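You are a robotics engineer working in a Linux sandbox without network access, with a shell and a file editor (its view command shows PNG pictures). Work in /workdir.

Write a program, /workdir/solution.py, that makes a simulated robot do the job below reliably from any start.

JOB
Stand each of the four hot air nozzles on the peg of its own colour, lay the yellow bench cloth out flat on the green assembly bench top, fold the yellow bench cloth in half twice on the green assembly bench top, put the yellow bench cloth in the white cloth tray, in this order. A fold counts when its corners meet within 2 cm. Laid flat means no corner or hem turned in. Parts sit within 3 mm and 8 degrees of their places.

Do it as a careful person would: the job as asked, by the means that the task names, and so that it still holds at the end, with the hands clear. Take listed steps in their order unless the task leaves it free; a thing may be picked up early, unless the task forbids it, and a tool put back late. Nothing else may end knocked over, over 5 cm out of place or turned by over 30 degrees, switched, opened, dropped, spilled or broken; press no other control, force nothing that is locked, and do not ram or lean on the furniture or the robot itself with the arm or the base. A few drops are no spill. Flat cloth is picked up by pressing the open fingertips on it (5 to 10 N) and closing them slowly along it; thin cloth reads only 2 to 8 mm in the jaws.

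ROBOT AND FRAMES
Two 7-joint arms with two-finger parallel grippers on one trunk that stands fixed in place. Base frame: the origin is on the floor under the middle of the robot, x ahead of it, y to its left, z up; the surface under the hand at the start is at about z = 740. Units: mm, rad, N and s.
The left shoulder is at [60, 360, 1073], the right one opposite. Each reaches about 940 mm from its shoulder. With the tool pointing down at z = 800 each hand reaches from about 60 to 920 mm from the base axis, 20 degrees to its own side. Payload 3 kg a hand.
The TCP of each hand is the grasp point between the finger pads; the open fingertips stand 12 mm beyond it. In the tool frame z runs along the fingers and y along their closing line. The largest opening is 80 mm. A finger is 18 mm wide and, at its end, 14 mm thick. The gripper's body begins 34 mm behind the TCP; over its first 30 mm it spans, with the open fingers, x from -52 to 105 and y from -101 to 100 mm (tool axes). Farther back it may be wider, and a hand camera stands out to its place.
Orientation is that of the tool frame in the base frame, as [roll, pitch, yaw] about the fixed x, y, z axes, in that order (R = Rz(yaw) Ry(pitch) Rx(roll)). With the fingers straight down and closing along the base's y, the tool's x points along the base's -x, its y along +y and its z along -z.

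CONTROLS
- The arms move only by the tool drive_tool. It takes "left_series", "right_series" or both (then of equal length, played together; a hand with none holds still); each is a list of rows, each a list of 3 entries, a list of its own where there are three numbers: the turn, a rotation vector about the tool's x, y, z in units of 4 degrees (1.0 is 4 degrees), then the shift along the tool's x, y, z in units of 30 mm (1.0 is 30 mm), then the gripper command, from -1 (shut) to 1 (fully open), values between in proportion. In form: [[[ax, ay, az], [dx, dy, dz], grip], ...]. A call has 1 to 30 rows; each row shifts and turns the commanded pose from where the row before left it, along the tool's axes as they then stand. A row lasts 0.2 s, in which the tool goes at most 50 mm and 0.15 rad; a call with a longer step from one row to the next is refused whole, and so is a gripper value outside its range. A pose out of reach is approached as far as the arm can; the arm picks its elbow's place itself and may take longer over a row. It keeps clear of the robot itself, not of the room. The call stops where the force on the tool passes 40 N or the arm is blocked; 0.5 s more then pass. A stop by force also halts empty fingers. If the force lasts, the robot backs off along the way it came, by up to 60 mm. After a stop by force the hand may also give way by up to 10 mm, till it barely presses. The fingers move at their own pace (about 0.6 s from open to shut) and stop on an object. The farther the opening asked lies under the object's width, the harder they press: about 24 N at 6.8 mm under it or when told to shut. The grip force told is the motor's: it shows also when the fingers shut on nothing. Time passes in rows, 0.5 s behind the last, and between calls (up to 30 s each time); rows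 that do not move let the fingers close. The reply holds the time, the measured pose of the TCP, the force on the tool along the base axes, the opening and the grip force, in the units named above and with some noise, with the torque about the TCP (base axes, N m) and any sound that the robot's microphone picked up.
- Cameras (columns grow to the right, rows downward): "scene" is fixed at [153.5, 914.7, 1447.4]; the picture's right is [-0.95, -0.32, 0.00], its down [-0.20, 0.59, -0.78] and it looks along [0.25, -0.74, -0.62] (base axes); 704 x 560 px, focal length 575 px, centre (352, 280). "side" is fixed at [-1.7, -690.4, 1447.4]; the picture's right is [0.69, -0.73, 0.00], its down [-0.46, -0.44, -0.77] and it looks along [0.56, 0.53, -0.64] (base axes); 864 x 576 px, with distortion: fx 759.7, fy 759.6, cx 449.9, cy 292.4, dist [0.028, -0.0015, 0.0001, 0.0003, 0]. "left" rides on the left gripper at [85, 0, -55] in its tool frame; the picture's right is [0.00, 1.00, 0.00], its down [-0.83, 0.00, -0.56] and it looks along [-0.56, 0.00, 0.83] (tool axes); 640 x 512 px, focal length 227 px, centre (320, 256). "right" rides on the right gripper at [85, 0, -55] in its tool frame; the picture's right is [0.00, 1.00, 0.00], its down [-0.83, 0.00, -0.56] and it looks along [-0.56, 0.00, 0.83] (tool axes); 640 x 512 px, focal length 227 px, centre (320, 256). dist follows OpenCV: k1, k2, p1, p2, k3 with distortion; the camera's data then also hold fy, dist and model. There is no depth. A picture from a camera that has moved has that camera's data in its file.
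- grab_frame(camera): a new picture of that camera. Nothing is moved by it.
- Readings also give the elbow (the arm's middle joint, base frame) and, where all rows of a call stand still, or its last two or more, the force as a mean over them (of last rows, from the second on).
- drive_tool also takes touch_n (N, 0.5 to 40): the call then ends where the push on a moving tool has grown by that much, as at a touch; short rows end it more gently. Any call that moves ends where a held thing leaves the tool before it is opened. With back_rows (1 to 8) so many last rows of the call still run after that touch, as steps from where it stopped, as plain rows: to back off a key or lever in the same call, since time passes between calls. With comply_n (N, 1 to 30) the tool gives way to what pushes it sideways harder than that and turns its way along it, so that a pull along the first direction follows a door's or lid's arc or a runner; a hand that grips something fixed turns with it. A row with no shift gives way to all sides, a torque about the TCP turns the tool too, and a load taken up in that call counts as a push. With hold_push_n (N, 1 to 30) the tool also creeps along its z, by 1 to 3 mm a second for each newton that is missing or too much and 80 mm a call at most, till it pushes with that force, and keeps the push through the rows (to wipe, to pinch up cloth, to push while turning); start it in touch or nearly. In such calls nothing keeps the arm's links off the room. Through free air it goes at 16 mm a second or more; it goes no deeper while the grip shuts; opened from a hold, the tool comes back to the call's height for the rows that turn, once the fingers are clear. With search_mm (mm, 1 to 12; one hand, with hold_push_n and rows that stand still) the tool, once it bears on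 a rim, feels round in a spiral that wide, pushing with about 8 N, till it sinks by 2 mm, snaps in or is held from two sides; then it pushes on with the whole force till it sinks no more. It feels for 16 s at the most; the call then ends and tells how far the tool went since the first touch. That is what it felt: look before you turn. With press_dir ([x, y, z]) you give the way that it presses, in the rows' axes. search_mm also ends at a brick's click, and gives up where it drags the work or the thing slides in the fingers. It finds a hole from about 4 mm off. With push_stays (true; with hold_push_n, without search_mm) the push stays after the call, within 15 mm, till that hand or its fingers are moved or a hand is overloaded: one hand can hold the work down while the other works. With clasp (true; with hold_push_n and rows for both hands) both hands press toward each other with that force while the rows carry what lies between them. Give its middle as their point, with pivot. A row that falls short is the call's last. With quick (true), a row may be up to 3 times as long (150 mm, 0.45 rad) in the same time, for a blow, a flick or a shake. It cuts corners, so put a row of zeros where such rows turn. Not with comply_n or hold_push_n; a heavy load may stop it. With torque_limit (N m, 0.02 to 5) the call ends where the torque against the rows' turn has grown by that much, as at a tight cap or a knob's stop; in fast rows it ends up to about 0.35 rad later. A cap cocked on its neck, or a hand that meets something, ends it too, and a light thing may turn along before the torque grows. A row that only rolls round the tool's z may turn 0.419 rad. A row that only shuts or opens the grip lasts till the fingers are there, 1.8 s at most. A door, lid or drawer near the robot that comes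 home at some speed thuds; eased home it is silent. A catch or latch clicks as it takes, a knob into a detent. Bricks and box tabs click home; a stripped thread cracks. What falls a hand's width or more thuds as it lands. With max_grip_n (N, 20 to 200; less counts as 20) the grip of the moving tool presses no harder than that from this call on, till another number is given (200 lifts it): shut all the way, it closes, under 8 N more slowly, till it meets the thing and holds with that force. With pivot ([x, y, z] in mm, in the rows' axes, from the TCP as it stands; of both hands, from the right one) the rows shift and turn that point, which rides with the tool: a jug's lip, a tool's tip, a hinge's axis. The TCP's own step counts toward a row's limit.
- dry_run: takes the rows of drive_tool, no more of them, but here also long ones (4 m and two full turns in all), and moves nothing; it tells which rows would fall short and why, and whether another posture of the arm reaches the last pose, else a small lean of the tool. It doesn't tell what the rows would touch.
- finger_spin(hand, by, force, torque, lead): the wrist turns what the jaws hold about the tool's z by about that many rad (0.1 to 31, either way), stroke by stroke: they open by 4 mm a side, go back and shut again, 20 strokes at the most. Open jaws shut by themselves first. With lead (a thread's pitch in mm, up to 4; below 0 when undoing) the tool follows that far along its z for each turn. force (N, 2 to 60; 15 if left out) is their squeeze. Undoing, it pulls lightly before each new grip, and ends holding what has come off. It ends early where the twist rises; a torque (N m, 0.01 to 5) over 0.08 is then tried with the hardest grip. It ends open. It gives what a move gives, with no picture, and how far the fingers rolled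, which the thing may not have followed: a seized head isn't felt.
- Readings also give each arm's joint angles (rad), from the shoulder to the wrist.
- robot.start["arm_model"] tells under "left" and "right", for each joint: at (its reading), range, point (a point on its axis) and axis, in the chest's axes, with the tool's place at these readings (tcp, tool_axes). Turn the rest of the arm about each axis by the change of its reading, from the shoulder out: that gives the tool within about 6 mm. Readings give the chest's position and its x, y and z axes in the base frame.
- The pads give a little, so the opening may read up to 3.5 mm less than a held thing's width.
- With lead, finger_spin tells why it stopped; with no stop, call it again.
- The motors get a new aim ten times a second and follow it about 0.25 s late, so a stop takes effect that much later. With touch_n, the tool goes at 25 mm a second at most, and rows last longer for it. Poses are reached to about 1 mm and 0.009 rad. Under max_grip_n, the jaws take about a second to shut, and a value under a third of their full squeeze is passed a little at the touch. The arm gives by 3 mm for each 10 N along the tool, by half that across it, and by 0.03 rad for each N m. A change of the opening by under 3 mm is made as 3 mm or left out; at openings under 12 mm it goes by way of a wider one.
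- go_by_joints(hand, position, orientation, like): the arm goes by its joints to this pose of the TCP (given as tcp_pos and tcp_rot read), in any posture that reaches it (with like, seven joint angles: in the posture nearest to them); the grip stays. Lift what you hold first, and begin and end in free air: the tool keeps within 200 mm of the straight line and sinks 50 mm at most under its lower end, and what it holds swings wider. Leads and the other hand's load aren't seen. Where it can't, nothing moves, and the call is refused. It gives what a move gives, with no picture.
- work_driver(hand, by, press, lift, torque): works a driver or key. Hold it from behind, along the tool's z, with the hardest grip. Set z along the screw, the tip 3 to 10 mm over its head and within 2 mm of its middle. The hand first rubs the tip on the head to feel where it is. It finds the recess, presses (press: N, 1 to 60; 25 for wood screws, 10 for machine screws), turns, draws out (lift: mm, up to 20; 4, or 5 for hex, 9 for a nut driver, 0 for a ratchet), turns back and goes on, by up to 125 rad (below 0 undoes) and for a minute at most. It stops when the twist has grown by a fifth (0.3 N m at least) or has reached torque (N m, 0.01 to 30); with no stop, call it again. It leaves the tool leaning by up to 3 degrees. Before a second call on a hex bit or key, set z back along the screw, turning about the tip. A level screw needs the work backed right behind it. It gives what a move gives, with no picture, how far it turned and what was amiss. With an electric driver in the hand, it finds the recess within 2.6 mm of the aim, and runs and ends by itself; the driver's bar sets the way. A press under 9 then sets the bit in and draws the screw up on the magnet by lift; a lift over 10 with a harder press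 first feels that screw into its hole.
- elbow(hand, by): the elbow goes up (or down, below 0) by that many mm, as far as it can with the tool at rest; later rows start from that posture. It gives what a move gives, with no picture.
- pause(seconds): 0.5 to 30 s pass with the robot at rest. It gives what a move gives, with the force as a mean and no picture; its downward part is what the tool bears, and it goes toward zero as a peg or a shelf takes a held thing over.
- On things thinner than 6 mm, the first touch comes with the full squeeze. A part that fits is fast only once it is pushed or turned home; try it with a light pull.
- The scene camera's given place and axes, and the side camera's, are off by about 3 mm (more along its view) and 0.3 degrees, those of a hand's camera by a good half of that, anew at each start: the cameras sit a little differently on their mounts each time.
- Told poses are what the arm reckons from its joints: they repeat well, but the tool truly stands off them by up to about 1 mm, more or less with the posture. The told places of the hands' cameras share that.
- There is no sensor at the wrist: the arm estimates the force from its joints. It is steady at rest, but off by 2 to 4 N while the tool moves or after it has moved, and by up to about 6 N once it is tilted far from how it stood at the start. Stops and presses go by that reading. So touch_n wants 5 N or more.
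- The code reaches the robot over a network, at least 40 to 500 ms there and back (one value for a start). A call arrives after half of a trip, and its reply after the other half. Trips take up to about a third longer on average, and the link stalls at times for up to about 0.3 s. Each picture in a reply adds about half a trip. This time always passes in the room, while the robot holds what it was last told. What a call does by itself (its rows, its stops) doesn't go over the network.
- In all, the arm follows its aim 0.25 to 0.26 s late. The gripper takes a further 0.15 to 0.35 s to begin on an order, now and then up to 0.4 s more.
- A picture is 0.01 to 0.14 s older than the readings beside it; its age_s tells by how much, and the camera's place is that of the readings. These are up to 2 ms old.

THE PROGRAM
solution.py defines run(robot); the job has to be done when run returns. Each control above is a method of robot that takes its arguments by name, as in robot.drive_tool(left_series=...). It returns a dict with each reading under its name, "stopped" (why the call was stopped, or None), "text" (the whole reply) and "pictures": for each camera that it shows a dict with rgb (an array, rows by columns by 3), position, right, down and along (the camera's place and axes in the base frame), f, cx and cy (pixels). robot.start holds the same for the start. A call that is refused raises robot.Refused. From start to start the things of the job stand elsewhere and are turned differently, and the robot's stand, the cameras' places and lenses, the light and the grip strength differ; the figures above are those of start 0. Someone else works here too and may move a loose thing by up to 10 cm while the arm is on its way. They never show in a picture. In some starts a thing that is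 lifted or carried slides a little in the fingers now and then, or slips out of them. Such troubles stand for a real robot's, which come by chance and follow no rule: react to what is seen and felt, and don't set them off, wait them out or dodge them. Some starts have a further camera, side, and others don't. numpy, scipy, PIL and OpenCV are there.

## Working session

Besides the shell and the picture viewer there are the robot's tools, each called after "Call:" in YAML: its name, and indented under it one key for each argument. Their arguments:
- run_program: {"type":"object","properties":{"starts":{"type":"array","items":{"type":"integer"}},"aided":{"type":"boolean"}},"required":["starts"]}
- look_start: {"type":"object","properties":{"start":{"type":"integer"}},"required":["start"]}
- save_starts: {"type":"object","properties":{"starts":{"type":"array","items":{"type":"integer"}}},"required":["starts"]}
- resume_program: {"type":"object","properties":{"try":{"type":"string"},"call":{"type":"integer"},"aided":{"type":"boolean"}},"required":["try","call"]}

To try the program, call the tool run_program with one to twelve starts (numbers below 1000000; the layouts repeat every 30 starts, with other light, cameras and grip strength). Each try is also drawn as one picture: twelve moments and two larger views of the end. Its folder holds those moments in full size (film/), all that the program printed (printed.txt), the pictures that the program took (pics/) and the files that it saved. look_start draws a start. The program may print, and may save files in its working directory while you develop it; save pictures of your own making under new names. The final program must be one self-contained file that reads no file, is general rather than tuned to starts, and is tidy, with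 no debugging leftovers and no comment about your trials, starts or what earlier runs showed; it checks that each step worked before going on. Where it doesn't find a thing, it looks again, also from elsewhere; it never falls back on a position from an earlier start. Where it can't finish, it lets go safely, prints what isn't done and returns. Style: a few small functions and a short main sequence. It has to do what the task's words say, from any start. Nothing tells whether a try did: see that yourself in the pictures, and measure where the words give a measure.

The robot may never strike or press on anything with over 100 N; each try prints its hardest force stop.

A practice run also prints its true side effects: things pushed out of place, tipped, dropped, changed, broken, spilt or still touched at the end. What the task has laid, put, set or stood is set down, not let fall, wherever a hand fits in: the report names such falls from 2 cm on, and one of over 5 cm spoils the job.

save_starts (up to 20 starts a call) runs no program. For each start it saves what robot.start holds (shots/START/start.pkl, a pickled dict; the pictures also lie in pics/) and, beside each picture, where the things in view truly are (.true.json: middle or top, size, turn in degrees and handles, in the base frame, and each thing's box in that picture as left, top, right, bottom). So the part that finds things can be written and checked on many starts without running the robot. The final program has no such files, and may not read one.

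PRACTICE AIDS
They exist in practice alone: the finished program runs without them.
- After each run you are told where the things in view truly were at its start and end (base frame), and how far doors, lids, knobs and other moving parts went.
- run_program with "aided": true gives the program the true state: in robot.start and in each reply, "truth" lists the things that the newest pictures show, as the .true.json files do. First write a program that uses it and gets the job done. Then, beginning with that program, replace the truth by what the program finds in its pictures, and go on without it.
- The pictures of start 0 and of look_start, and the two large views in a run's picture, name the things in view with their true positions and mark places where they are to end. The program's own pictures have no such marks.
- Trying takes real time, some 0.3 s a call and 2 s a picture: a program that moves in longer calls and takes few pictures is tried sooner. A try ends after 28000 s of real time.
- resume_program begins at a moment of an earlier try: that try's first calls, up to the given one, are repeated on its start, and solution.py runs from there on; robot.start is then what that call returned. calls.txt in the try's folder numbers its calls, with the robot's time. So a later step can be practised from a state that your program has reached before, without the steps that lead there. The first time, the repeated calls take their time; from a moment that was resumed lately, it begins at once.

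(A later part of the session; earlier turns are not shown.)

```bash
cd /workdir && cat > summ.py <<'E'
import json,glob,pickle,numpy as np
for s in range(30):
    T={}
    for f in glob.glob(f'shots/{s}/pics/*.true.json'):
        for t in json.load(open(f))['things']: T[t['name']]=t
    st=pickle.load(open(f'shots/{s}/start.pkl','rb'))
    print('---',s,list(st['pictures']),'L',st['left_tcp_pos'],'R',st['right_tcp_pos'],st['chest position'], 'scene',st['pictures']['scene']['position'])
    for n,t in T.items():
        if 'cloth' in n and 'corners' in t: print('  ',n,t['centre'],t['top_z'],t['lies_open'])
        else: print('  ',n,t.get('centre',t.get('top')),t.get('size'),t.get('yaw'),t.get('tilt',''))
E
python3 summ.py
```

```text
--- 0 ['scene', 'right', 'left', 'side'] L [606.3, 211.2, 995.4] R [570.0, -272.1, 1051.8] [0.0, 0.1, 1072.8] scene [ 153.5  914.7 1447.4]
   fine nozzle [442.0, -249.0, 769.0] [26.0, 26.0, 43.0] 41.0 0
   small nozzle [515.0, -213.0, 769.0] [26.0, 26.0, 43.0] 78.0 0
   medium nozzle [390.0, -384.0, 751.0] [26.0, 26.0, 43.0] -123.0 108
   wide nozzle [469.0, -307.0, 769.0] [26.0, 26.0, 43.0] -85.0 0
   yellow bench cloth [534.0, 97.0, 766.0] 817.0 0.17
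   green assembly bench top [700.0, 60.0, 740.0] [980.0, 670.0] -90.0 
   white cloth tray [562.0, 409.0, 744.0] [206.0, 276.0] 85.0 
   nozzle rack [585.0, -300.0, 760.0] [176.0, 52.0, 24.0] -90.0 0
   nozzle panel [535.0, -300.0, 744.0] [200.0, 190.0, 8.0] -90.0 0
   cloth tray [562.0, 409.0, 755.0] [215.0, 285.0, 30.0] -95.0 0
--- 1 ['scene', 'right', 'left', 'side'] L [675.8, 135.1, 1008.6] R [498.4, -225.4, 1058.6] [0.1, -0.1, 1073.0] scene [ 438.9  811.8 1660.2]
   fine nozzle [445.0, -275.0, 769.0] [26.0, 26.0, 43.0] -131.0 0
   small nozzle [525.0, -153.0, 751.0] [26.0, 26.0, 43.0] 10.0 111
   medium nozzle [432.0, -446.0, 751.0] [26.0, 26.0, 43.0] 22.0 107
   wide nozzle [495.0, -309.0, 769.0] [26.0, 26.0, 43.0] 55.0 0
   yellow bench cloth [530.0, 33.0, 761.0] 803.0 0.18
   green assembly bench top [700.0, 60.0, 740.0] [980.0, 670.0] -90.0 
   white cloth tray [619.0, 380.0, 744.0] [206.0, 276.0] 87.0 
   nozzle rack [585.0, -300.0, 760.0] [176.0, 52.0, 24.0] -90.0 0
   nozzle panel [535.0, -300.0, 744.0] [200.0, 190.0, 8.0] -90.0 0
   cloth tray [619.0, 380.0, 755.0] [215.0, 285.0, 30.0] -93.0 0
--- 2 ['scene', 'right', 'left', 'side'] L [477.8, 82.2, 1063.2] R [557.5, -379.0, 1045.2] [0.0, -0.0, 1073.0] scene [ 659.4  905.7 1468.3]
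   fine nozzle [507.0, -360.0, 769.0] [26.0, 26.0, 43.0] 108.0 0
   small nozzle [400.0, -301.0, 751.0] [26.0, 26.0, 43.0] 83.0 111
   medium nozzle [475.0, -463.0, 769.0] [26.0, 26.0, 43.0] 177.0 0
   wide nozzle [512.0, -303.0, 769.0] [26.0, 26.0, 43.0] -117.0 0
   yellow bench cloth [583.0, -89.0, 764.0] 808.0 0.18
   green assembly bench top [700.0, -40.0, 740.0] [980.0, 670.0] -90.0 
   white cloth tray [613.0, 290.0, 744.0] [206.0, 276.0] 85.0 
   nozzle rack [585.0, -400.0, 760.0] [176.0, 52.0, 24.0] -90.0 0
   nozzle panel [535.0, -400.0, 744.0] [200.0, 190.0, 8.0] -90.0 0
   cloth tray [613.0, 290.0, 755.0] [215.0, 285.0, 30.0] -95.0 0
--- 3 ['scene', 'right', 'left', 'side'] L [533.7, 147.8, 1002.4] R [583.8, -273.5, 1022.1] [-0.0, 0.2, 1073.1] scene [  196.8 -1128.2  1570. ]
   fine nozzle [532.0, -395.0, 769.0] [26.0, 26.0, 43.0] 90.0 0
   small nozzle [430.0, -433.0, 751.0] [26.0, 26.0, 43.0] 159.0 111
   medium nozzle [526.0, -256.0, 769.0] [26.0, 26.0, 43.0] -178.0 0
   wide nozzle [398.0, -306.0, 752.0] [26.0, 26.0, 43.0] 128.0 103
   yellow bench cloth [518.0, 77.0, 763.0] 816.0 0.16
   green assembly bench top [700.0, 60.0, 740.0] [980.0, 670.0] -90.0 
   white cloth tray [596.0, 397.0, 744.0] [206.0, 276.0] 88.0 
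   nozzle rack [585.0, -300.0, 760.0] [176.0, 52.0, 24.0] -90.0 0
   nozzle panel [535.0, -300.0, 744.0] [200.0, 190.0, 8.0] -90.0 0
   cloth tray [596.0, 397.0, 755.0] [215.0, 285.0, 30.0] -92.0 0
--- 4 ['scene', 'right', 'left', 'side'] L [517.9, 164.5, 1046.7] R [477.0, -283.4, 996.6] [0.1, 0.1, 1072.9] scene [ 915.3  720.3 1739.2]
   fine nozzle [450.0, -312.0, 769.0] [26.0, 26.0, 43.0] 57.0 0
   small nozzle [501.0, -231.0, 769.0] [26.0, 26.0, 43.0] -90.0 0
   medium nozzle [444.0, -229.0, 769.0] [26.0, 26.0, 43.0] -38.0 0
   wide nozzle [501.0, -277.0, 769.0] [26.0, 26.0, 43.0] -90.0 0
   yellow bench cloth [578.0, 43.0, 763.0] 810.0 0.16
   green assembly bench top [700.0, 60.0, 740.0] [980.0, 670.0] -90.0 
   white cloth tray [583.0, 383.0, 744.0] [206.0, 276.0] 98.0 
   nozzle panel [535.0, -300.0, 744.0] [200.0, 190.0, 8.0] -90.0 0
   nozzle rack [585.0, -300.0, 760.0] [176.0, 52.0, 24.0] -90.0 0
   cloth tray [583.0, 383.0, 755.0] [215.0, 285.0, 30.0] -82.0 0
--- 5 ['scene', 'right', 'left', 'side'] L [571.2, 225.9, 1035.3] R [516.0, -337.0, 1051.4] [0.1, 0.1, 1072.9] scene [ 210.5  751.5 1585.5]
   fine nozzle [493.0, -323.0, 769.0] [26.0, 26.0, 43.0] -90.0 0
   small nozzle [484.0, -154.0, 751.0] [26.0, 26.0, 43.0] -140.0 112
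   medium nozzle [510.0, -449.0, 751.0] [26.0, 26.0, 43.0] -5.0 107
   wide nozzle [394.0, -311.0, 752.0] [26.0, 26.0, 43.0] -39.0 103
   yellow bench cloth [519.0, 67.0, 762.0] 811.0 0.18
   green assembly bench top [700.0, 60.0, 740.0] [980.0, 670.0] -90.0 
   white cloth tray [644.0, 396.0, 744.0] [206.0, 276.0] 83.0 
   nozzle rack [585.0, -300.0, 760.0] [176.0, 52.0, 24.0] -90.0 0
   nozzle panel [535.0, -300.0, 744.0] [200.0, 190.0, 8.0] -90.0 0
   cloth tray [644.0, 396.0, 755.0] [215.0, 285.0, 30.0] -97.0 0
--- 6 ['scene', 'right', 'left', 'side'] L [581.6, 230.3, 1033.1] R [491.7, -254.2, 1035.1] [0.1, -0.0, 1073.0] scene [ 882.6 -529.2 1803.5]
   fine nozzle [397.0, -341.0, 752.0] [26.0, 26.0, 43.0] 79.0 91
   small nozzle [439.0, -155.0, 751.0] [26.0, 26.0, 43.0] 72.0 111
   medium nozzle [525.0, -215.0, 769.0] [26.0, 26.0, 43.0] -132.0 0
   wide nozzle [452.0, -241.0, 769.0] [26.0, 26.0, 43.0] 94.0 0
   yellow bench cloth [570.0, 92.0, 762.0] 810.0 0.18
   green assembly bench top [700.0, 60.0, 740.0] [980.0, 670.0] -90.0 
   white cloth tray [682.0, 413.0, 744.0] [206.0, 276.0] 84.0 
   nozzle panel [535.0, -300.0, 744.0] [200.0, 190.0, 8.0] -90.0 0
   nozzle rack [585.0, -300.0, 760.0] [176.0, 52.0, 24.0] -90.0 0
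   cloth tray [682.0, 413.0, 755.0] [215.0, 285.0, 30.0] -96.0 0
--- 7 ['scene', 'right', 'left', 'side'] L [548.8, 215.9, 1046.3] R [603.9, -328.8, 994.7] [0.1, -0.1, 1072.9] scene [ 290.9  847.6 1553. ]
   fine nozzle [457.0, -255.0, 769.0] [26.0, 26.0, 43.0] -128.0 0
   small nozzle [526.0, -254.0, 769.0] [26.0, 26.0, 43.0] -95.0 0
   medium nozzle [504.0, -446.0, 751.0] [26.0, 26.0, 43.0] 4.0 107
   wide nozzle [442.0, -345.0, 769.0] [26.0, 26.0, 43.0] -140.0 0
   yellow bench cloth [563.0, 67.0, 762.0] 804.0 0.21
   green assembly bench top [700.0, 60.0, 740.0] [980.0, 670.0] -90.0 
   white cloth tray [599.0, 389.0, 744.0] [206.0, 276.0] 78.0 
   nozzle rack [585.0, -300.0, 760.0] [176.0, 52.0, 24.0] -90.0 0
   nozzle panel [535.0, -300.0, 744.0] [200.0, 190.0, 8.0] -90.0 0
   cloth tray [599.0, 389.0, 755.0] [215.0, 285.0, 30.0] -102.0 0
--- 8 ['scene', 'right', 'left', 'side'] L [542.3, 171.6, 1021.3] R [543.1, -411.0, 1001.8] [0.0, -0.0, 1073.0] scene [ 183.  -659.1 2074.8]
   fine nozzle [463.0, -371.0, 769.0] [26.0, 26.0, 43.0] -166.0 0
   small nozzle [455.0, -224.0, 769.0] [26.0, 26.0, 43.0] 69.0 0
   medium nozzle [518.0, -446.0, 751.0] [26.0, 26.0, 43.0] -5.0 107
   wide nozzle [504.0, -214.0, 769.0] [26.0, 26.0, 43.0] 152.0 0
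   yellow bench cloth [546.0, -8.0, 761.0] 805.0 0.18
   green assembly bench top [700.0, 60.0, 740.0] [980.0, 670.0] -90.0 
   white cloth tray [580.0, 371.0, 744.0] [206.0, 276.0] 108.0 
   nozzle rack [585.0, -300.0, 760.0] [176.0, 52.0, 24.0] -90.0 0
   nozzle panel [535.0, -300.0, 744.0] [200.0, 190.0, 8.0] -90.0 0
   cloth tray [580.0, 371.0, 755.0] [215.0, 285.0, 30.0] -72.0 0
--- 9 ['scene', 'right', 'left', 'side'] L [546.7, 143.7, 1018.7] R [625.7, -297.6, 997.6] [0.1, 0.2, 1073.2] scene [ 906.7  640.4 1797.6]
   fine nozzle [495.0, -370.0, 769.0] [26.0, 26.0, 43.0] 105.0 0
   small nozzle [498.0, -280.0, 769.0] [26.0, 26.0, 43.0] -127.0 0
   medium nozzle [448.0, -338.0, 769.0] [26.0, 26.0, 43.0] -109.0 0
   wide nozzle [422.0, -163.0, 752.0] [26.0, 26.0, 43.0] 31.0 103
   yellow bench cloth [580.0, 51.0, 762.0] 812.0 0.17
   green assembly bench top [700.0, 60.0, 740.0] [980.0, 670.0] -90.0 
   white cloth tray [608.0, 377.0, 744.0] [206.0, 276.0] 71.0 
   nozzle rack [585.0, -300.0, 760.0] [176.0, 52.0, 24.0] -90.0 0
   nozzle panel [535.0, -300.0, 744.0] [200.0, 190.0, 8.0] -90.0 0
   cloth tray [608.0, 377.0, 755.0] [215.0, 285.0, 30.0] -109.0 0
--- 10 ['scene', 'right', 'left', 'side'] L [593.2, 35.0, 1095.0] R [422.4, -347.9, 1080.6] [0.0, 0.1, 1073.1] scene [ 463.5 1209.9 1687.1]
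   fine nozzle [294.0, -461.0, 752.0] [26.0, 26.0, 43.0] 77.0 92
   small nozzle [391.0, -372.0, 769.0] [26.0, 26.0, 43.0] -23.0 0
   medium nozzle [292.0, -423.0, 751.0] [26.0, 26.0, 43.0] 76.0 108
   wide nozzle [294.0, -312.0, 752.0] [26.0, 26.0, 43.0] -87.0 103
   yellow bench cloth [445.0, -10.0, 760.0] 799.0 0.18
   green assembly bench top [600.0, -40.0, 740.0] [980.0, 670.0] -90.0 
   white cloth tray [469.0, 277.0, 744.0] [206.0, 276.0] 76.0 
   nozzle rack [485.0, -400.0, 760.0] [176.0, 52.0, 24.0] -90.0 0
   nozzle panel [435.0, -400.0, 744.0] [200.0, 190.0, 8.0] -90.0 0
   cloth tray [469.0, 277.0, 755.0] [215.0, 285.0, 30.0] -104.0 0
--- 11 ['scene', 'right', 'left', 'side'] L [533.3, 114.4, 1074.5] R [533.4, -434.1, 1027.3] [-0.1, 0.2, 1073.1] scene [  828.7 -1372.4  2180.6]
   fine nozzle [403.0, -443.0, 769.0] [26.0, 26.0, 43.0] 148.0 0
   small nozzle [417.0, -307.0, 769.0] [26.0, 26.0, 43.0] 101.0 0
   medium nozzle [466.0, -490.0, 769.0] [26.0, 26.0, 43.0] 43.0 0
   wide nozzle [398.0, -396.0, 769.0] [26.0, 26.0, 43.0] -169.0 0
   yellow bench cloth [520.0, 18.0, 762.0] 807.0 0.16
   green assembly bench top [650.0, -40.0, 740.0] [980.0, 670.0] -90.0 
   white cloth tray [536.0, 283.0, 744.0] [206.0, 276.0] 98.0 
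   nozzle rack [535.0, -400.0, 760.0] [176.0, 52.0, 24.0] -90.0 0
   nozzle panel [485.0, -400.0, 744.0] [200.0, 190.0, 8.0] -90.0 0
   cloth tray [536.0, 283.0, 755.0] [215.0, 285.0, 30.0] -82.0 0
--- 12 ['scene', 'right', 'left', 'side'] L [558.0, 219.8, 1060.8] R [529.9, -241.9, 1069.1] [-0.0, -0.0, 1073.0] scene [ 688.5 -655.8 1751.6]
   fine nozzle [522.0, -399.0, 769.0] [26.0, 26.0, 43.0] -161.0 0
   small nozzle [513.0, -159.0, 751.0] [26.0, 26.0, 43.0] 156.0 111
   medium nozzle [460.0, -378.0, 769.0] [26.0, 26.0, 43.0] -34.0 0
   wide nozzle [453.0, -236.0, 769.0] [26.0, 26.0, 43.0] 112.0 0
   yellow bench cloth [602.0, 69.0, 760.0] 799.0 0.21
   green assembly bench top [700.0, 60.0, 740.0] [980.0, 670.0] -90.0 
   white cloth tray [658.0, 394.0, 744.0] [206.0, 276.0] 108.0 
   nozzle rack [585.0, -300.0, 760.0] [176.0, 52.0, 24.0] -90.0 0
   nozzle panel [535.0, -300.0, 744.0] [200.0, 190.0, 8.0] -90.0 0
   cloth tray [658.0, 394.0, 755.0] [215.0, 285.0, 30.0] -72.0 0
--- 13 ['scene', 'right', 'left', 'side'] L [479.7, 71.4, 1020.0] R [508.4, -401.9, 1048.7] [-0.1, 0.1, 1073.0] scene [ 875.2  718.9 1647. ]
   fine nozzle [353.0, -292.0, 752.0] [26.0, 26.0, 43.0] -111.0 92
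   small nozzle [427.0, -368.0, 769.0] [26.0, 26.0, 43.0] 6.0 0
   medium nozzle [430.0, -315.0, 769.0] [26.0, 26.0, 43.0] -71.0 0
   wide nozzle [347.0, -490.0, 752.0] [26.0, 26.0, 43.0] 145.0 103
   yellow bench cloth [429.0, -60.0, 766.0] 838.0 0.15
   green assembly bench top [650.0, -40.0, 740.0] [980.0, 670.0] -90.0 
   white cloth tray [523.0, 275.0, 744.0] [206.0, 276.0] 104.0 
   nozzle rack [535.0, -400.0, 760.0] [176.0, 52.0, 24.0] -90.0 0
   nozzle panel [485.0, -400.0, 744.0] [200.0, 190.0, 8.0] -90.0 0
   cloth tray [523.0, 275.0, 755.0] [215.0, 285.0, 30.0] -76.0 0
--- 14 ['scene', 'right', 'left', 'side'] L [521.2, 176.4, 1067.4] R [517.6, -226.6, 1089.9] [-0.0, 0.2, 1073.0] scene [ 736.5 -841.1 1493.8]
   fine nozzle [400.0, -265.0, 751.0] [26.0, 26.0, 43.0] -72.0 113
   small nozzle [471.0, -100.0, 751.0] [26.0, 26.0, 43.0] 58.0 111
   medium nozzle [469.0, -327.0, 769.0] [26.0, 26.0, 43.0] 75.0 0
   wide nozzle [464.0, -207.0, 769.0] [26.0, 26.0, 43.0] 54.0 0
   yellow bench cloth [619.0, 97.0, 764.0] 806.0 0.17
   green assembly bench top [700.0, 110.0, 740.0] [980.0, 670.0] -90.0 
   white cloth tray [608.0, 439.0, 744.0] [206.0, 276.0] 72.0 
   nozzle rack [585.0, -250.0, 760.0] [176.0, 52.0, 24.0] -90.0 0
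   nozzle panel [535.0, -250.0, 744.0] [200.0, 190.0, 8.0] -90.0 0
   cloth tray [608.0, 439.0, 755.0] [215.0, 285.0, 30.0] -108.0 0
--- 15 ['scene', 'right', 'left', 'side'] L [577.7, 218.4, 1002.1] R [549.2, -278.8, 1079.3] [-0.0, -0.2, 1073.1] scene [ 928.8 -718.4 1644.9]
   fine nozzle [450.0, -392.0, 769.0] [26.0, 26.0, 43.0] 100.0 0
   small nozzle [471.0, -215.0, 769.0] [26.0, 26.0, 43.0] 115.0 0
   medium nozzle [456.0, -304.0, 769.0] [26.0, 26.0, 43.0] 12.0 0
   wide nozzle [520.0, -155.0, 752.0] [26.0, 26.0, 43.0] -129.0 103
   yellow bench cloth [500.0, 57.0, 764.0] 805.0 0.17
   green assembly bench top [700.0, 60.0, 740.0] [980.0, 670.0] -90.0 
   white cloth tray [566.0, 403.0, 744.0] [206.0, 276.0] 78.0 
   cloth tray [566.0, 403.0, 755.0] [215.0, 285.0, 30.0] -102.0 0
   nozzle rack [585.0, -300.0, 760.0] [176.0, 52.0, 24.0] -90.0 0
   nozzle panel [535.0, -300.0, 744.0] [200.0, 190.0, 8.0] -90.0 0
--- 16 ['scene', 'right', 'left', 'side'] L [495.2, 143.4, 1035.5] R [441.6, -271.0, 1085.3] [0.0, -0.2, 1072.9] scene [ 718.4 1003.5 1495.4]
   fine nozzle [527.0, -242.0, 769.0] [26.0, 26.0, 43.0] 98.0 0
   small nozzle [530.0, -377.0, 769.0] [26.0, 26.0, 43.0] 6.0 0
   medium nozzle [456.0, -273.0, 769.0] [26.0, 26.0, 43.0] -49.0 0
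   wide nozzle [398.0, -364.0, 752.0] [26.0, 26.0, 43.0] 36.0 103
   yellow bench cloth [544.0, 4.0, 762.0] 809.0 0.17
   green assembly bench top [700.0, 60.0, 740.0] [980.0, 670.0] -90.0 
   white cloth tray [592.0, 370.0, 744.0] [206.0, 276.0] 76.0 
   nozzle panel [535.0, -300.0, 744.0] [200.0, 190.0, 8.0] -90.0 0
   nozzle rack [585.0, -300.0, 760.0] [176.0, 52.0, 24.0] -90.0 0
   cloth tray [592.0, 370.0, 755.0] [215.0, 285.0, 30.0] -104.0 0
--- 17 ['scene', 'right', 'left', 'side'] L [569.2, 186.2, 1068.1] R [446.0, -298.4, 1059.0] [0.1, -0.1, 1073.1] scene [ 636.4 -870.7 2035.2]
   fine nozzle [445.0, -373.0, 769.0] [26.0, 26.0, 43.0] -35.0 0
   small nozzle [503.0, -154.0, 751.0] [26.0, 26.0, 43.0] 6.0 111
   medium nozzle [454.0, -276.0, 769.0] [26.0, 26.0, 43.0] 158.0 0
   wide nozzle [510.0, -337.0, 769.0] [26.0, 26.0, 43.0] -61.0 0
   yellow bench cloth [530.0, 43.0, 762.0] 804.0 0.16
   green assembly bench top [700.0, 60.0, 740.0] [980.0, 670.0] -90.0 
   white cloth tray [578.0, 403.0, 744.0] [206.0, 276.0] 82.0 
   nozzle panel [535.0, -300.0, 744.0] [200.0, 190.0, 8.0] -90.0 0
   nozzle rack [585.0, -300.0, 760.0] [176.0, 52.0, 24.0] -90.0 0
   cloth tray [578.0, 403.0, 755.0] [215.0, 285.0, 30.0] -98.0 0
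--- 18 ['scene', 'right', 'left', 'side'] L [406.6, 57.7, 1083.7] R [562.7, -407.8, 1014.8] [0.1, -0.1, 1072.9] scene [ 920.8 -901.7 1553.8]
   fine nozzle [402.0, -447.0, 752.0] [26.0, 26.0, 43.0] -81.0 97
   small nozzle [517.0, -257.0, 752.0] [26.0, 26.0, 43.0] -179.0 92
   medium nozzle [497.0, -396.0, 769.0] [26.0, 26.0, 43.0] -40.0 0
   wide nozzle [444.0, -333.0, 769.0] [26.0, 26.0, 43.0] -47.0 0
   yellow bench cloth [552.0, -7.0, 763.0] 816.0 0.16
   green assembly bench top [700.0, -40.0, 740.0] [980.0, 670.0] -90.0 
   white cloth tray [564.0, 319.0, 744.0] [206.0, 276.0] 89.0 
   nozzle rack [585.0, -400.0, 760.0] [176.0, 52.0, 24.0] -90.0 0
   nozzle panel [535.0, -400.0, 744.0] [200.0, 190.0, 8.0] -90.0 0
--- 19 ['scene', 'right', 'left', 'side'] L [625.8, 176.6, 1088.9] R [485.2, -273.6, 1086.8] [-0.1, -0.1, 1073.0] scene [ 692.4 -880.1 1509.3]
   fine nozzle [518.0, -323.0, 769.0] [26.0, 26.0, 43.0] 60.0 0
   small nozzle [394.0, -224.0, 751.0] [26.0, 26.0, 43.0] -93.0 111
   medium nozzle [455.0, -363.0, 769.0] [26.0, 26.0, 43.0] -57.0 0
   wide nozzle [523.0, -273.0, 769.0] [26.0, 26.0, 43.0] -18.0 0
   yellow bench cloth [568.0, 55.0, 765.0] 819.0 0.16
   green assembly bench top [700.0, 60.0, 740.0] [980.0, 670.0] -90.0 
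   white cloth tray [647.0, 415.0, 744.0] [206.0, 276.0] 96.0 
   nozzle panel [535.0, -300.0, 744.0] [200.0, 190.0, 8.0] -90.0 0
   nozzle rack [585.0, -300.0, 760.0] [176.0, 52.0, 24.0] -90.0 0
   cloth tray [647.0, 415.0, 755.0] [215.0, 285.0, 30.0] -84.0 0
--- 20 ['scene', 'right', 'left', 'side'] L [610.2, 155.6, 1036.2] R [537.4, -352.2, 1021.0] [-0.1, -0.1, 1073.0] scene [ 225.4  868.  1550.5]
   fine nozzle [448.0, -238.0, 769.0] [26.0, 26.0, 43.0] -4.0 0
   small nozzle [531.0, -234.0, 769.0] [26.0, 26.0, 43.0] -81.0 0
   medium nozzle [493.0, -369.0, 769.0] [26.0, 26.0, 43.0] -90.0 0
   wide nozzle [475.0, -317.0, 769.0] [26.0, 26.0, 43.0] -32.0 0
   yellow bench cloth [526.0, 84.0, 765.0] 813.0 0.17
   green assembly bench top [700.0, 60.0, 740.0] [980.0, 670.0] -90.0 
   white cloth tray [556.0, 372.0, 744.0] [206.0, 276.0] 106.0 
   nozzle rack [585.0, -300.0, 760.0] [176.0, 52.0, 24.0] -90.0 0
   nozzle panel [535.0, -300.0, 744.0] [200.0, 190.0, 8.0] -90.0 0
   cloth tray [556.0, 372.0, 755.0] [215.0, 285.0, 30.0] -74.0 0
--- 21 ['scene', 'right', 'left', 'side'] L [555.6, 205.0, 1012.5] R [518.3, -330.0, 1075.0] [-0.0, -0.0, 1072.9] scene [ 770.8 -841.5 1550.5]
   fine nozzle [409.0, -164.0, 752.0] [26.0, 26.0, 43.0] -137.0 92
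   small nozzle [531.0, -288.0, 769.0] [26.0, 26.0, 43.0] 179.0 0
   medium nozzle [462.0, -372.0, 769.0] [26.0, 26.0, 43.0] -113.0 0
   wide nozzle [392.0, -325.0, 752.0] [26.0, 26.0, 43.0] -49.0 103
   yellow bench cloth [550.0, 83.0, 766.0] 819.0 0.14
   green assembly bench top [700.0, 60.0, 740.0] [980.0, 670.0] -90.0 
   white cloth tray [664.0, 389.0, 744.0] [206.0, 276.0] 81.0 
   nozzle rack [585.0, -300.0, 760.0] [176.0, 52.0, 24.0] -90.0 0
   nozzle panel [535.0, -300.0, 744.0] [200.0, 190.0, 8.0] -90.0 0
   cloth tray [664.0, 389.0, 755.0] [215.0, 285.0, 30.0] -99.0 0
--- 22 ['scene', 'right', 'left', 'side'] L [408.4, 40.3, 1062.4] R [471.2, -365.8, 1070.1] [0.1, -0.1, 1073.0] scene [ 653.6  746.8 1630.7]
   fine nozzle [348.0, -468.0, 769.0] [26.0, 26.0, 43.0] 41.0 0
   small nozzle [350.0, -329.0, 769.0] [26.0, 26.0, 43.0] 89.0 0
   medium nozzle [415.0, -548.0, 751.0] [26.0, 26.0, 43.0] 57.0 107
   wide nozzle [357.0, -404.0, 769.0] [26.0, 26.0, 43.0] -88.0 0
   yellow bench cloth [523.0, -31.0, 765.0] 820.0 0.16
   green assembly bench top [600.0, -40.0, 740.0] [980.0, 670.0] -90.0 
   white cloth tray [527.0, 290.0, 744.0] [206.0, 276.0] 83.0 
   nozzle rack [485.0, -400.0, 760.0] [176.0, 52.0, 24.0] -90.0 0
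   nozzle panel [435.0, -400.0, 744.0] [200.0, 190.0, 8.0] -90.0 0
   cloth tray [527.0, 290.0, 755.0] [215.0, 285.0, 30.0] -97.0 0
--- 23 ['scene', 'right', 'left', 'side'] L [538.0, 147.3, 1081.8] R [579.0, -272.2, 994.3] [-0.0, 0.0, 1073.1] scene [ 566.7 -600.8 1789.7]
   fine nozzle [493.0, -323.0, 769.0] [26.0, 26.0, 43.0] -90.0 0
   small nozzle [464.0, -247.0, 769.0] [26.0, 26.0, 43.0] 113.0 0
   medium nozzle [516.0, -247.0, 769.0] [26.0, 26.0, 43.0] -31.0 0
   wide nozzle [453.0, -332.0, 769.0] [26.0, 26.0, 43.0] 177.0 0
   yellow bench cloth [588.0, -1.0, 764.0] 818.0 0.17
   green assembly bench top [700.0, 60.0, 740.0] [980.0, 670.0] -90.0 
   white cloth tray [615.0, 384.0, 744.0] [206.0, 276.0] 103.0 
   nozzle rack [585.0, -300.0, 760.0] [176.0, 52.0, 24.0] -90.0 0
   nozzle panel [535.0, -300.0, 744.0] [200.0, 190.0, 8.0] -90.0 0
   cloth tray [615.0, 384.0, 755.0] [215.0, 285.0, 30.0] -77.0 0
--- 24 ['scene', 'right', 'left', 'side'] L [408.4, 39.9, 1065.0] R [474.6, -393.7, 1037.3] [-0.0, -0.1, 1073.2] scene [ 759.7  891.7 1508. ]
   fine nozzle [524.0, -399.0, 769.0] [26.0, 26.0, 43.0] 139.0 0
   small nozzle [476.0, -496.0, 751.0] [26.0, 26.0, 43.0] 61.0 110
   medium nozzle [452.0, -317.0, 769.0] [26.0, 26.0, 43.0] -107.0 0
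   wide nozzle [402.0, -394.0, 752.0] [26.0, 26.0, 43.0] 38.0 103
   yellow bench cloth [515.0, -8.0, 762.0] 805.0 0.18
   green assembly bench top [700.0, 10.0, 740.0] [980.0, 670.0] -90.0 
   white cloth tray [554.0, 333.0, 744.0] [206.0, 276.0] 76.0 
   nozzle panel [535.0, -350.0, 744.0] [200.0, 190.0, 8.0] -90.0 0
   nozzle rack [585.0, -350.0, 760.0] [176.0, 52.0, 24.0] -90.0 0
--- 25 ['scene', 'right', 'left', 'side'] L [621.4, 151.3, 1072.4] R [479.8, -344.7, 1022.0] [-0.0, 0.1, 1073.1] scene [ 380.7  912.7 1517.9]
   fine nozzle [447.0, -449.0, 750.0] [26.0, 26.0, 43.0] -36.0 111
   small nozzle [396.0, -309.0, 761.0] [26.0, 26.0, 43.0] -159.0 0
   medium nozzle [518.0, -225.0, 769.0] [26.0, 26.0, 43.0] 119.0 0
   wide nozzle [424.0, -167.0, 752.0] [26.0, 26.0, 43.0] 43.0 104
   yellow bench cloth [558.0, 12.0, 762.0] 804.0 0.19
   green assembly bench top [700.0, 60.0, 740.0] [980.0, 670.0] -90.0 
   white cloth tray [641.0, 373.0, 744.0] [206.0, 276.0] 90.0 
   nozzle panel [535.0, -300.0, 744.0] [200.0, 190.0, 8.0] -90.0 0
   nozzle rack [585.0, -300.0, 760.0] [176.0, 52.0, 24.0] -90.0 0
   cloth tray [641.0, 373.0, 755.0] [215.0, 285.0, 30.0] -90.0 0
--- 26 ['scene', 'right', 'left', 'side'] L [605.6, 204.0, 1004.1] R [648.1, -261.6, 1028.9] [0.0, 0.1, 1073.0] scene [ 189.7  915.2 1469.3]
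   fine nozzle [516.0, -294.0, 769.0] [26.0, 26.0, 43.0] -65.0 0
   small nozzle [501.0, -231.0, 769.0] [26.0, 26.0, 43.0] -90.0 0
   medium nozzle [442.0, -275.0, 769.0] [26.0, 26.0, 43.0] -149.0 0
   wide nozzle [448.0, -226.0, 769.0] [26.0, 26.0, 43.0] -143.0 0
   yellow bench cloth [597.0, 93.0, 764.0] 814.0 0.17
   green assembly bench top [700.0, 60.0, 740.0] [980.0, 670.0] -90.0 
   white cloth tray [566.0, 387.0, 744.0] [206.0, 276.0] 93.0 
   nozzle rack [585.0, -300.0, 760.0] [176.0, 52.0, 24.0] -90.0 0
   nozzle panel [535.0, -300.0, 744.0] [200.0, 190.0, 8.0] -90.0 0
   cloth tray [566.0, 387.0, 755.0] [215.0, 285.0, 30.0] -87.0 0
--- 27 ['scene', 'right', 'left', 'side'] L [496.9, 162.9, 987.2] R [583.9, -373.4, 1071.8] [-0.0, 0.2, 1073.0] scene [ 844.7  811.6 1697. ]
   fine nozzle [514.0, -372.0, 769.0] [26.0, 26.0, 43.0] -126.0 0
   small nozzle [527.0, -282.0, 769.0] [26.0, 26.0, 43.0] -146.0 0
   medium nozzle [449.0, -236.0, 769.0] [26.0, 26.0, 43.0] -170.0 0
   wide nozzle [404.0, -368.0, 752.0] [26.0, 26.0, 43.0] -122.0 103
   yellow bench cloth [573.0, 55.0, 761.0] 809.0 0.17
   green assembly bench top [700.0, 60.0, 740.0] [980.0, 670.0] -90.0 
   white cloth tray [603.0, 386.0, 744.0] [206.0, 276.0] 92.0 
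   nozzle rack [585.0, -300.0, 760.0] [176.0, 52.0, 24.0] -90.0 0
   nozzle panel [535.0, -300.0, 744.0] [200.0, 190.0, 8.0] -90.0 0
   cloth tray [603.0, 386.0, 755.0] [215.0, 285.0, 30.0] -88.0 0
--- 28 ['scene', 'right', 'left', 'side'] L [666.3, 189.3, 1024.3] R [475.6, -325.8, 1012.5] [-0.1, 0.0, 1072.9] scene [ 761.7 -781.7 1606.6]
   fine nozzle [434.0, -441.0, 752.0] [26.0, 26.0, 43.0] -13.0 91
   small nozzle [500.0, -247.0, 769.0] [26.0, 26.0, 43.0] -111.0 0
   medium nozzle [506.0, -396.0, 769.0] [26.0, 26.0, 43.0] 25.0 0
   wide nozzle [450.0, -253.0, 769.0] [26.0, 26.0, 43.0] -41.0 0
   yellow bench cloth [556.0, 87.0, 761.0] 810.0 0.17
   green assembly bench top [700.0, 60.0, 740.0] [980.0, 670.0] -90.0 
   white cloth tray [623.0, 373.0, 744.0] [206.0, 276.0] 93.0 
   nozzle panel [535.0, -300.0, 744.0] [200.0, 190.0, 8.0] -90.0 0
   nozzle rack [585.0, -300.0, 760.0] [176.0, 52.0, 24.0] -90.0 0
   cloth tray [623.0, 373.0, 755.0] [215.0, 285.0, 30.0] -87.0 0
--- 29 ['scene', 'right', 'left', 'side'] L [667.8, 154.6, 1060.1] R [566.8, -277.8, 1076.5] [-0.0, 0.1, 1073.3] scene [ 838.5 -720.9 1677.4]
   fine nozzle [469.0, -396.0, 769.0] [26.0, 26.0, 43.0] -4.0 0
   small nozzle [521.0, -332.0, 769.0] [26.0, 26.0, 43.0] -170.0 0
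   medium nozzle [396.0, -238.0, 751.0] [26.0, 26.0, 43.0] -143.0 108
   wide nozzle [516.0, -221.0, 769.0] [26.0, 26.0, 43.0] 11.0 0
   yellow bench cloth [549.0, 102.0, 761.0] 801.0 0.17
   green assembly bench top [700.0, 60.0, 740.0] [980.0, 670.0] -90.0 
   white cloth tray [642.0, 392.0, 744.0] [206.0, 276.0] 97.0 
   nozzle rack [585.0, -300.0, 760.0] [176.0, 52.0, 24.0] -90.0 0
   nozzle panel [535.0, -300.0, 744.0] [200.0, 190.0, 8.0] -90.0 0
   cloth tray [642.0, 392.0, 755.0] [215.0, 285.0, 30.0] -83.0 0
```

```bash
cd /workdir && mkdir -p view && cat > mont.py <<'E'
import sys,cv2,numpy as np
def montage(files,out,cols=3,scale=1.0,crop=None,labels=None):
    ims=[]
    for i,f in enumerate(files):
        im=cv2.imread(f) if isinstance(f,str) else f
        if crop: im=im[crop[1]:crop[3],crop[0]:crop[2]]
        if scale!=1: im=cv2.resize(im,None,fx=scale,fy=scale,interpolation=cv2.INTER_AREA if scale<1 else cv2.INTER_CUBIC)
        im=im.copy()
        lab=labels[i] if labels else (f[-28:] if isinstance(f,str) else str(i))
        cv2.putText(im,lab,(3,12),cv2.FONT_HERSHEY_SIMPLEX,0.42,(0,0,0),3);cv2.putText(im,lab,(3,12),cv2.FONT_HERSHEY_SIMPLEX,0.42,(255,255,255),1)
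        ims.append(im)
    h=max(i.shape[0] for i in ims);w=max(i.shape[1] for i in ims)
    rows=(len(ims)+cols-1)//cols
    M=np.zeros((rows*h,cols*w,3),np.uint8)
    for k,im in enumerate(ims):
        M[k//cols*h:k//cols*h+im.shape[0],k%cols*w:k%cols*w+im.shape[1]]=im
    cv2.imwrite(out,M)
if __name__=='__main__':
    montage(sys.argv[4:],sys.argv[1],int(sys.argv[2]),float(sys.argv[3]))
E
python3 mont.py view/a.png 4 0.6 $(for s in 1 2 3 4 5 6 8 10 11 14 18 22; do echo shots/$s/pics/000_scene.png; done)
python3 mont.py view/b.png 4 0.5 $(for s in 1 2 3 4 5 6 8 10 11 14 18 22; do echo shots/$s/pics/000_side.png; done)
python3 -c "
import pickle
for s in range(30):
    st=pickle.load(open(f'shots/{s}/start.pkl','rb'))
    p=st['pictures']
    print(s,p['side']['position'],p['side']['f'],p['side']['rgb'].shape,p['side'].get('model'),p['scene']['f'],p['scene']['rgb'].shape,p['scene'].get('model'),p['left']['f'],p['right']['f'],p['left']['rgb'].shape,p['left'].get('model'))
"
```

```text
0 [  -1.7 -690.4 1447.4] 759.7 (576, 864, 3) radial 574.7 (560, 704, 3) None 227.3 227.3 (512, 640, 3) None
1 [ 801.9 -779.8 1608.5] 486.2 (576, 864, 3) radial 612.1 (560, 704, 3) None 227.3 227.3 (512, 640, 3) None
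2 [ -50.2 -691.4 1468.3] 792.9 (576, 864, 3) radial 618.3 (560, 704, 3) None 227.3 227.3 (512, 640, 3) None
3 [ 270.4  914.5 1404.4] 593.4 (576, 864, 3) radial 769.3 (560, 704, 3) None 227.3 227.3 (512, 640, 3) None
4 [ 869.9 -618.6 1739.2] 441.5 (576, 864, 3) radial 652.4 (560, 704, 3) None 227.3 227.3 (512, 640, 3) None
5 [ 764.  -786.1 1585.5] 507.4 (576, 864, 3) radial 607.0 (560, 704, 3) None 227.3 227.3 (512, 640, 3) None
6 [ 836.3  682.7 1794. ] 584.8 (576, 864, 3) radial 396.1 (560, 704, 3) None 227.3 227.3 (512, 640, 3) None
7 [  63.7 1401.6 2004.7] 792.9 (576, 864, 3) radial 550.5 (560, 704, 3) None 227.3 227.3 (512, 640, 3) None
8 [ 760.9  815.  1650.1] 583.7 (576, 864, 3) radial 762.7 (560, 704, 3) None 227.3 227.3 (512, 640, 3) None
9 [ 886.6 -743.2 1614.7] 463.8 (576, 864, 3) radial 633.0 (560, 704, 3) None 227.3 227.3 (512, 640, 3) None
10 [  567.  -1250.3  1747.5] 792.9 (576, 864, 3) radial 769.3 (560, 704, 3) None 227.3 227.3 (512, 640, 3) None
11 [  98.4 -740.6 2096.8] 792.9 (576, 864, 3) radial 769.3 (560, 704, 3) None 227.3 227.3 (512, 640, 3) None
12 [ 891.3  920.2 1554.6] 661.3 (576, 864, 3) radial 495.2 (560, 704, 3) None 227.3 227.3 (512, 640, 3) None
13 [ 248.2  714.7 1647. ] 623.5 (576, 864, 3) radial 635.5 (560, 704, 3) None 227.3 227.3 (512, 640, 3) None
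14 [ 118.7  964.5 1447.2] 583.4 (576, 864, 3) radial 558.3 (560, 704, 3) None 227.3 227.3 (512, 640, 3) None
15 [ 273.7 -741.4 1603.9] 737.3 (576, 864, 3) radial 524.3 (560, 704, 3) None 227.3 227.3 (512, 640, 3) None
16 [ 526.4 -883.5 1495.4] 671.9 (576, 864, 3) radial 658.7 (560, 704, 3) None 227.3 227.3 (512, 640, 3) None
17 [ 928.8  864.  1611. ] 693.2 (576, 864, 3) radial 719.4 (560, 704, 3) None 227.3 227.3 (512, 640, 3) None
18 [ 664.   873.3 1553.8] 622.8 (576, 864, 3) radial 469.3 (560, 704, 3) None 227.3 227.3 (512, 640, 3) None
19 [ 195.3  901.3 1509.3] 566.5 (576, 864, 3) radial 560.8 (560, 704, 3) None 227.3 227.3 (512, 640, 3) None
20 [ -39.  1412.8 1993. ] 792.9 (576, 864, 3) radial 535.9 (560, 704, 3) None 227.3 227.3 (512, 640, 3) None
21 [  864.4 -1370.2  2083.4] 792.9 (576, 864, 3) radial 526.1 (560, 704, 3) None 227.3 227.3 (512, 640, 3) None
22 [ 730.3 -917.4 1554.8] 510.4 (576, 864, 3) radial 574.9 (560, 704, 3) None 227.3 227.3 (512, 640, 3) None
23 [ 724.3   90.  2009.5] 683.6 (576, 864, 3) radial 604.1 (560, 704, 3) None 227.3 227.3 (512, 640, 3) None
24 [ 842.  -896.5 1508. ] 528.9 (576, 864, 3) radial 632.1 (560, 704, 3) None 227.3 227.3 (512, 640, 3) None
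25 [ 866.1 -836.9 1517.9] 506.1 (576, 864, 3) radial 529.5 (560, 704, 3) None 227.3 227.3 (512, 640, 3) None
26 [ 309.4 -844.4 1469.3] 669.2 (576, 864, 3) radial 575.0 (560, 704, 3) None 227.3 227.3 (512, 640, 3) None
27 [  747.7 -1228.6  2246.8] 792.9 (576, 864, 3) radial 624.5 (560, 704, 3) None 227.3 227.3 (512, 640, 3) None
28 [ 375.7 1428.3 2092.9] 792.9 (576, 864, 3) radial 494.9 (560, 704, 3) None 227.3 227.3 (512, 640, 3) None
29 [ 194.2 -699.1 1617.9] 637.8 (576, 864, 3) radial 462.1 (560, 704, 3) None 227.3 227.3 (512, 640, 3) None
```

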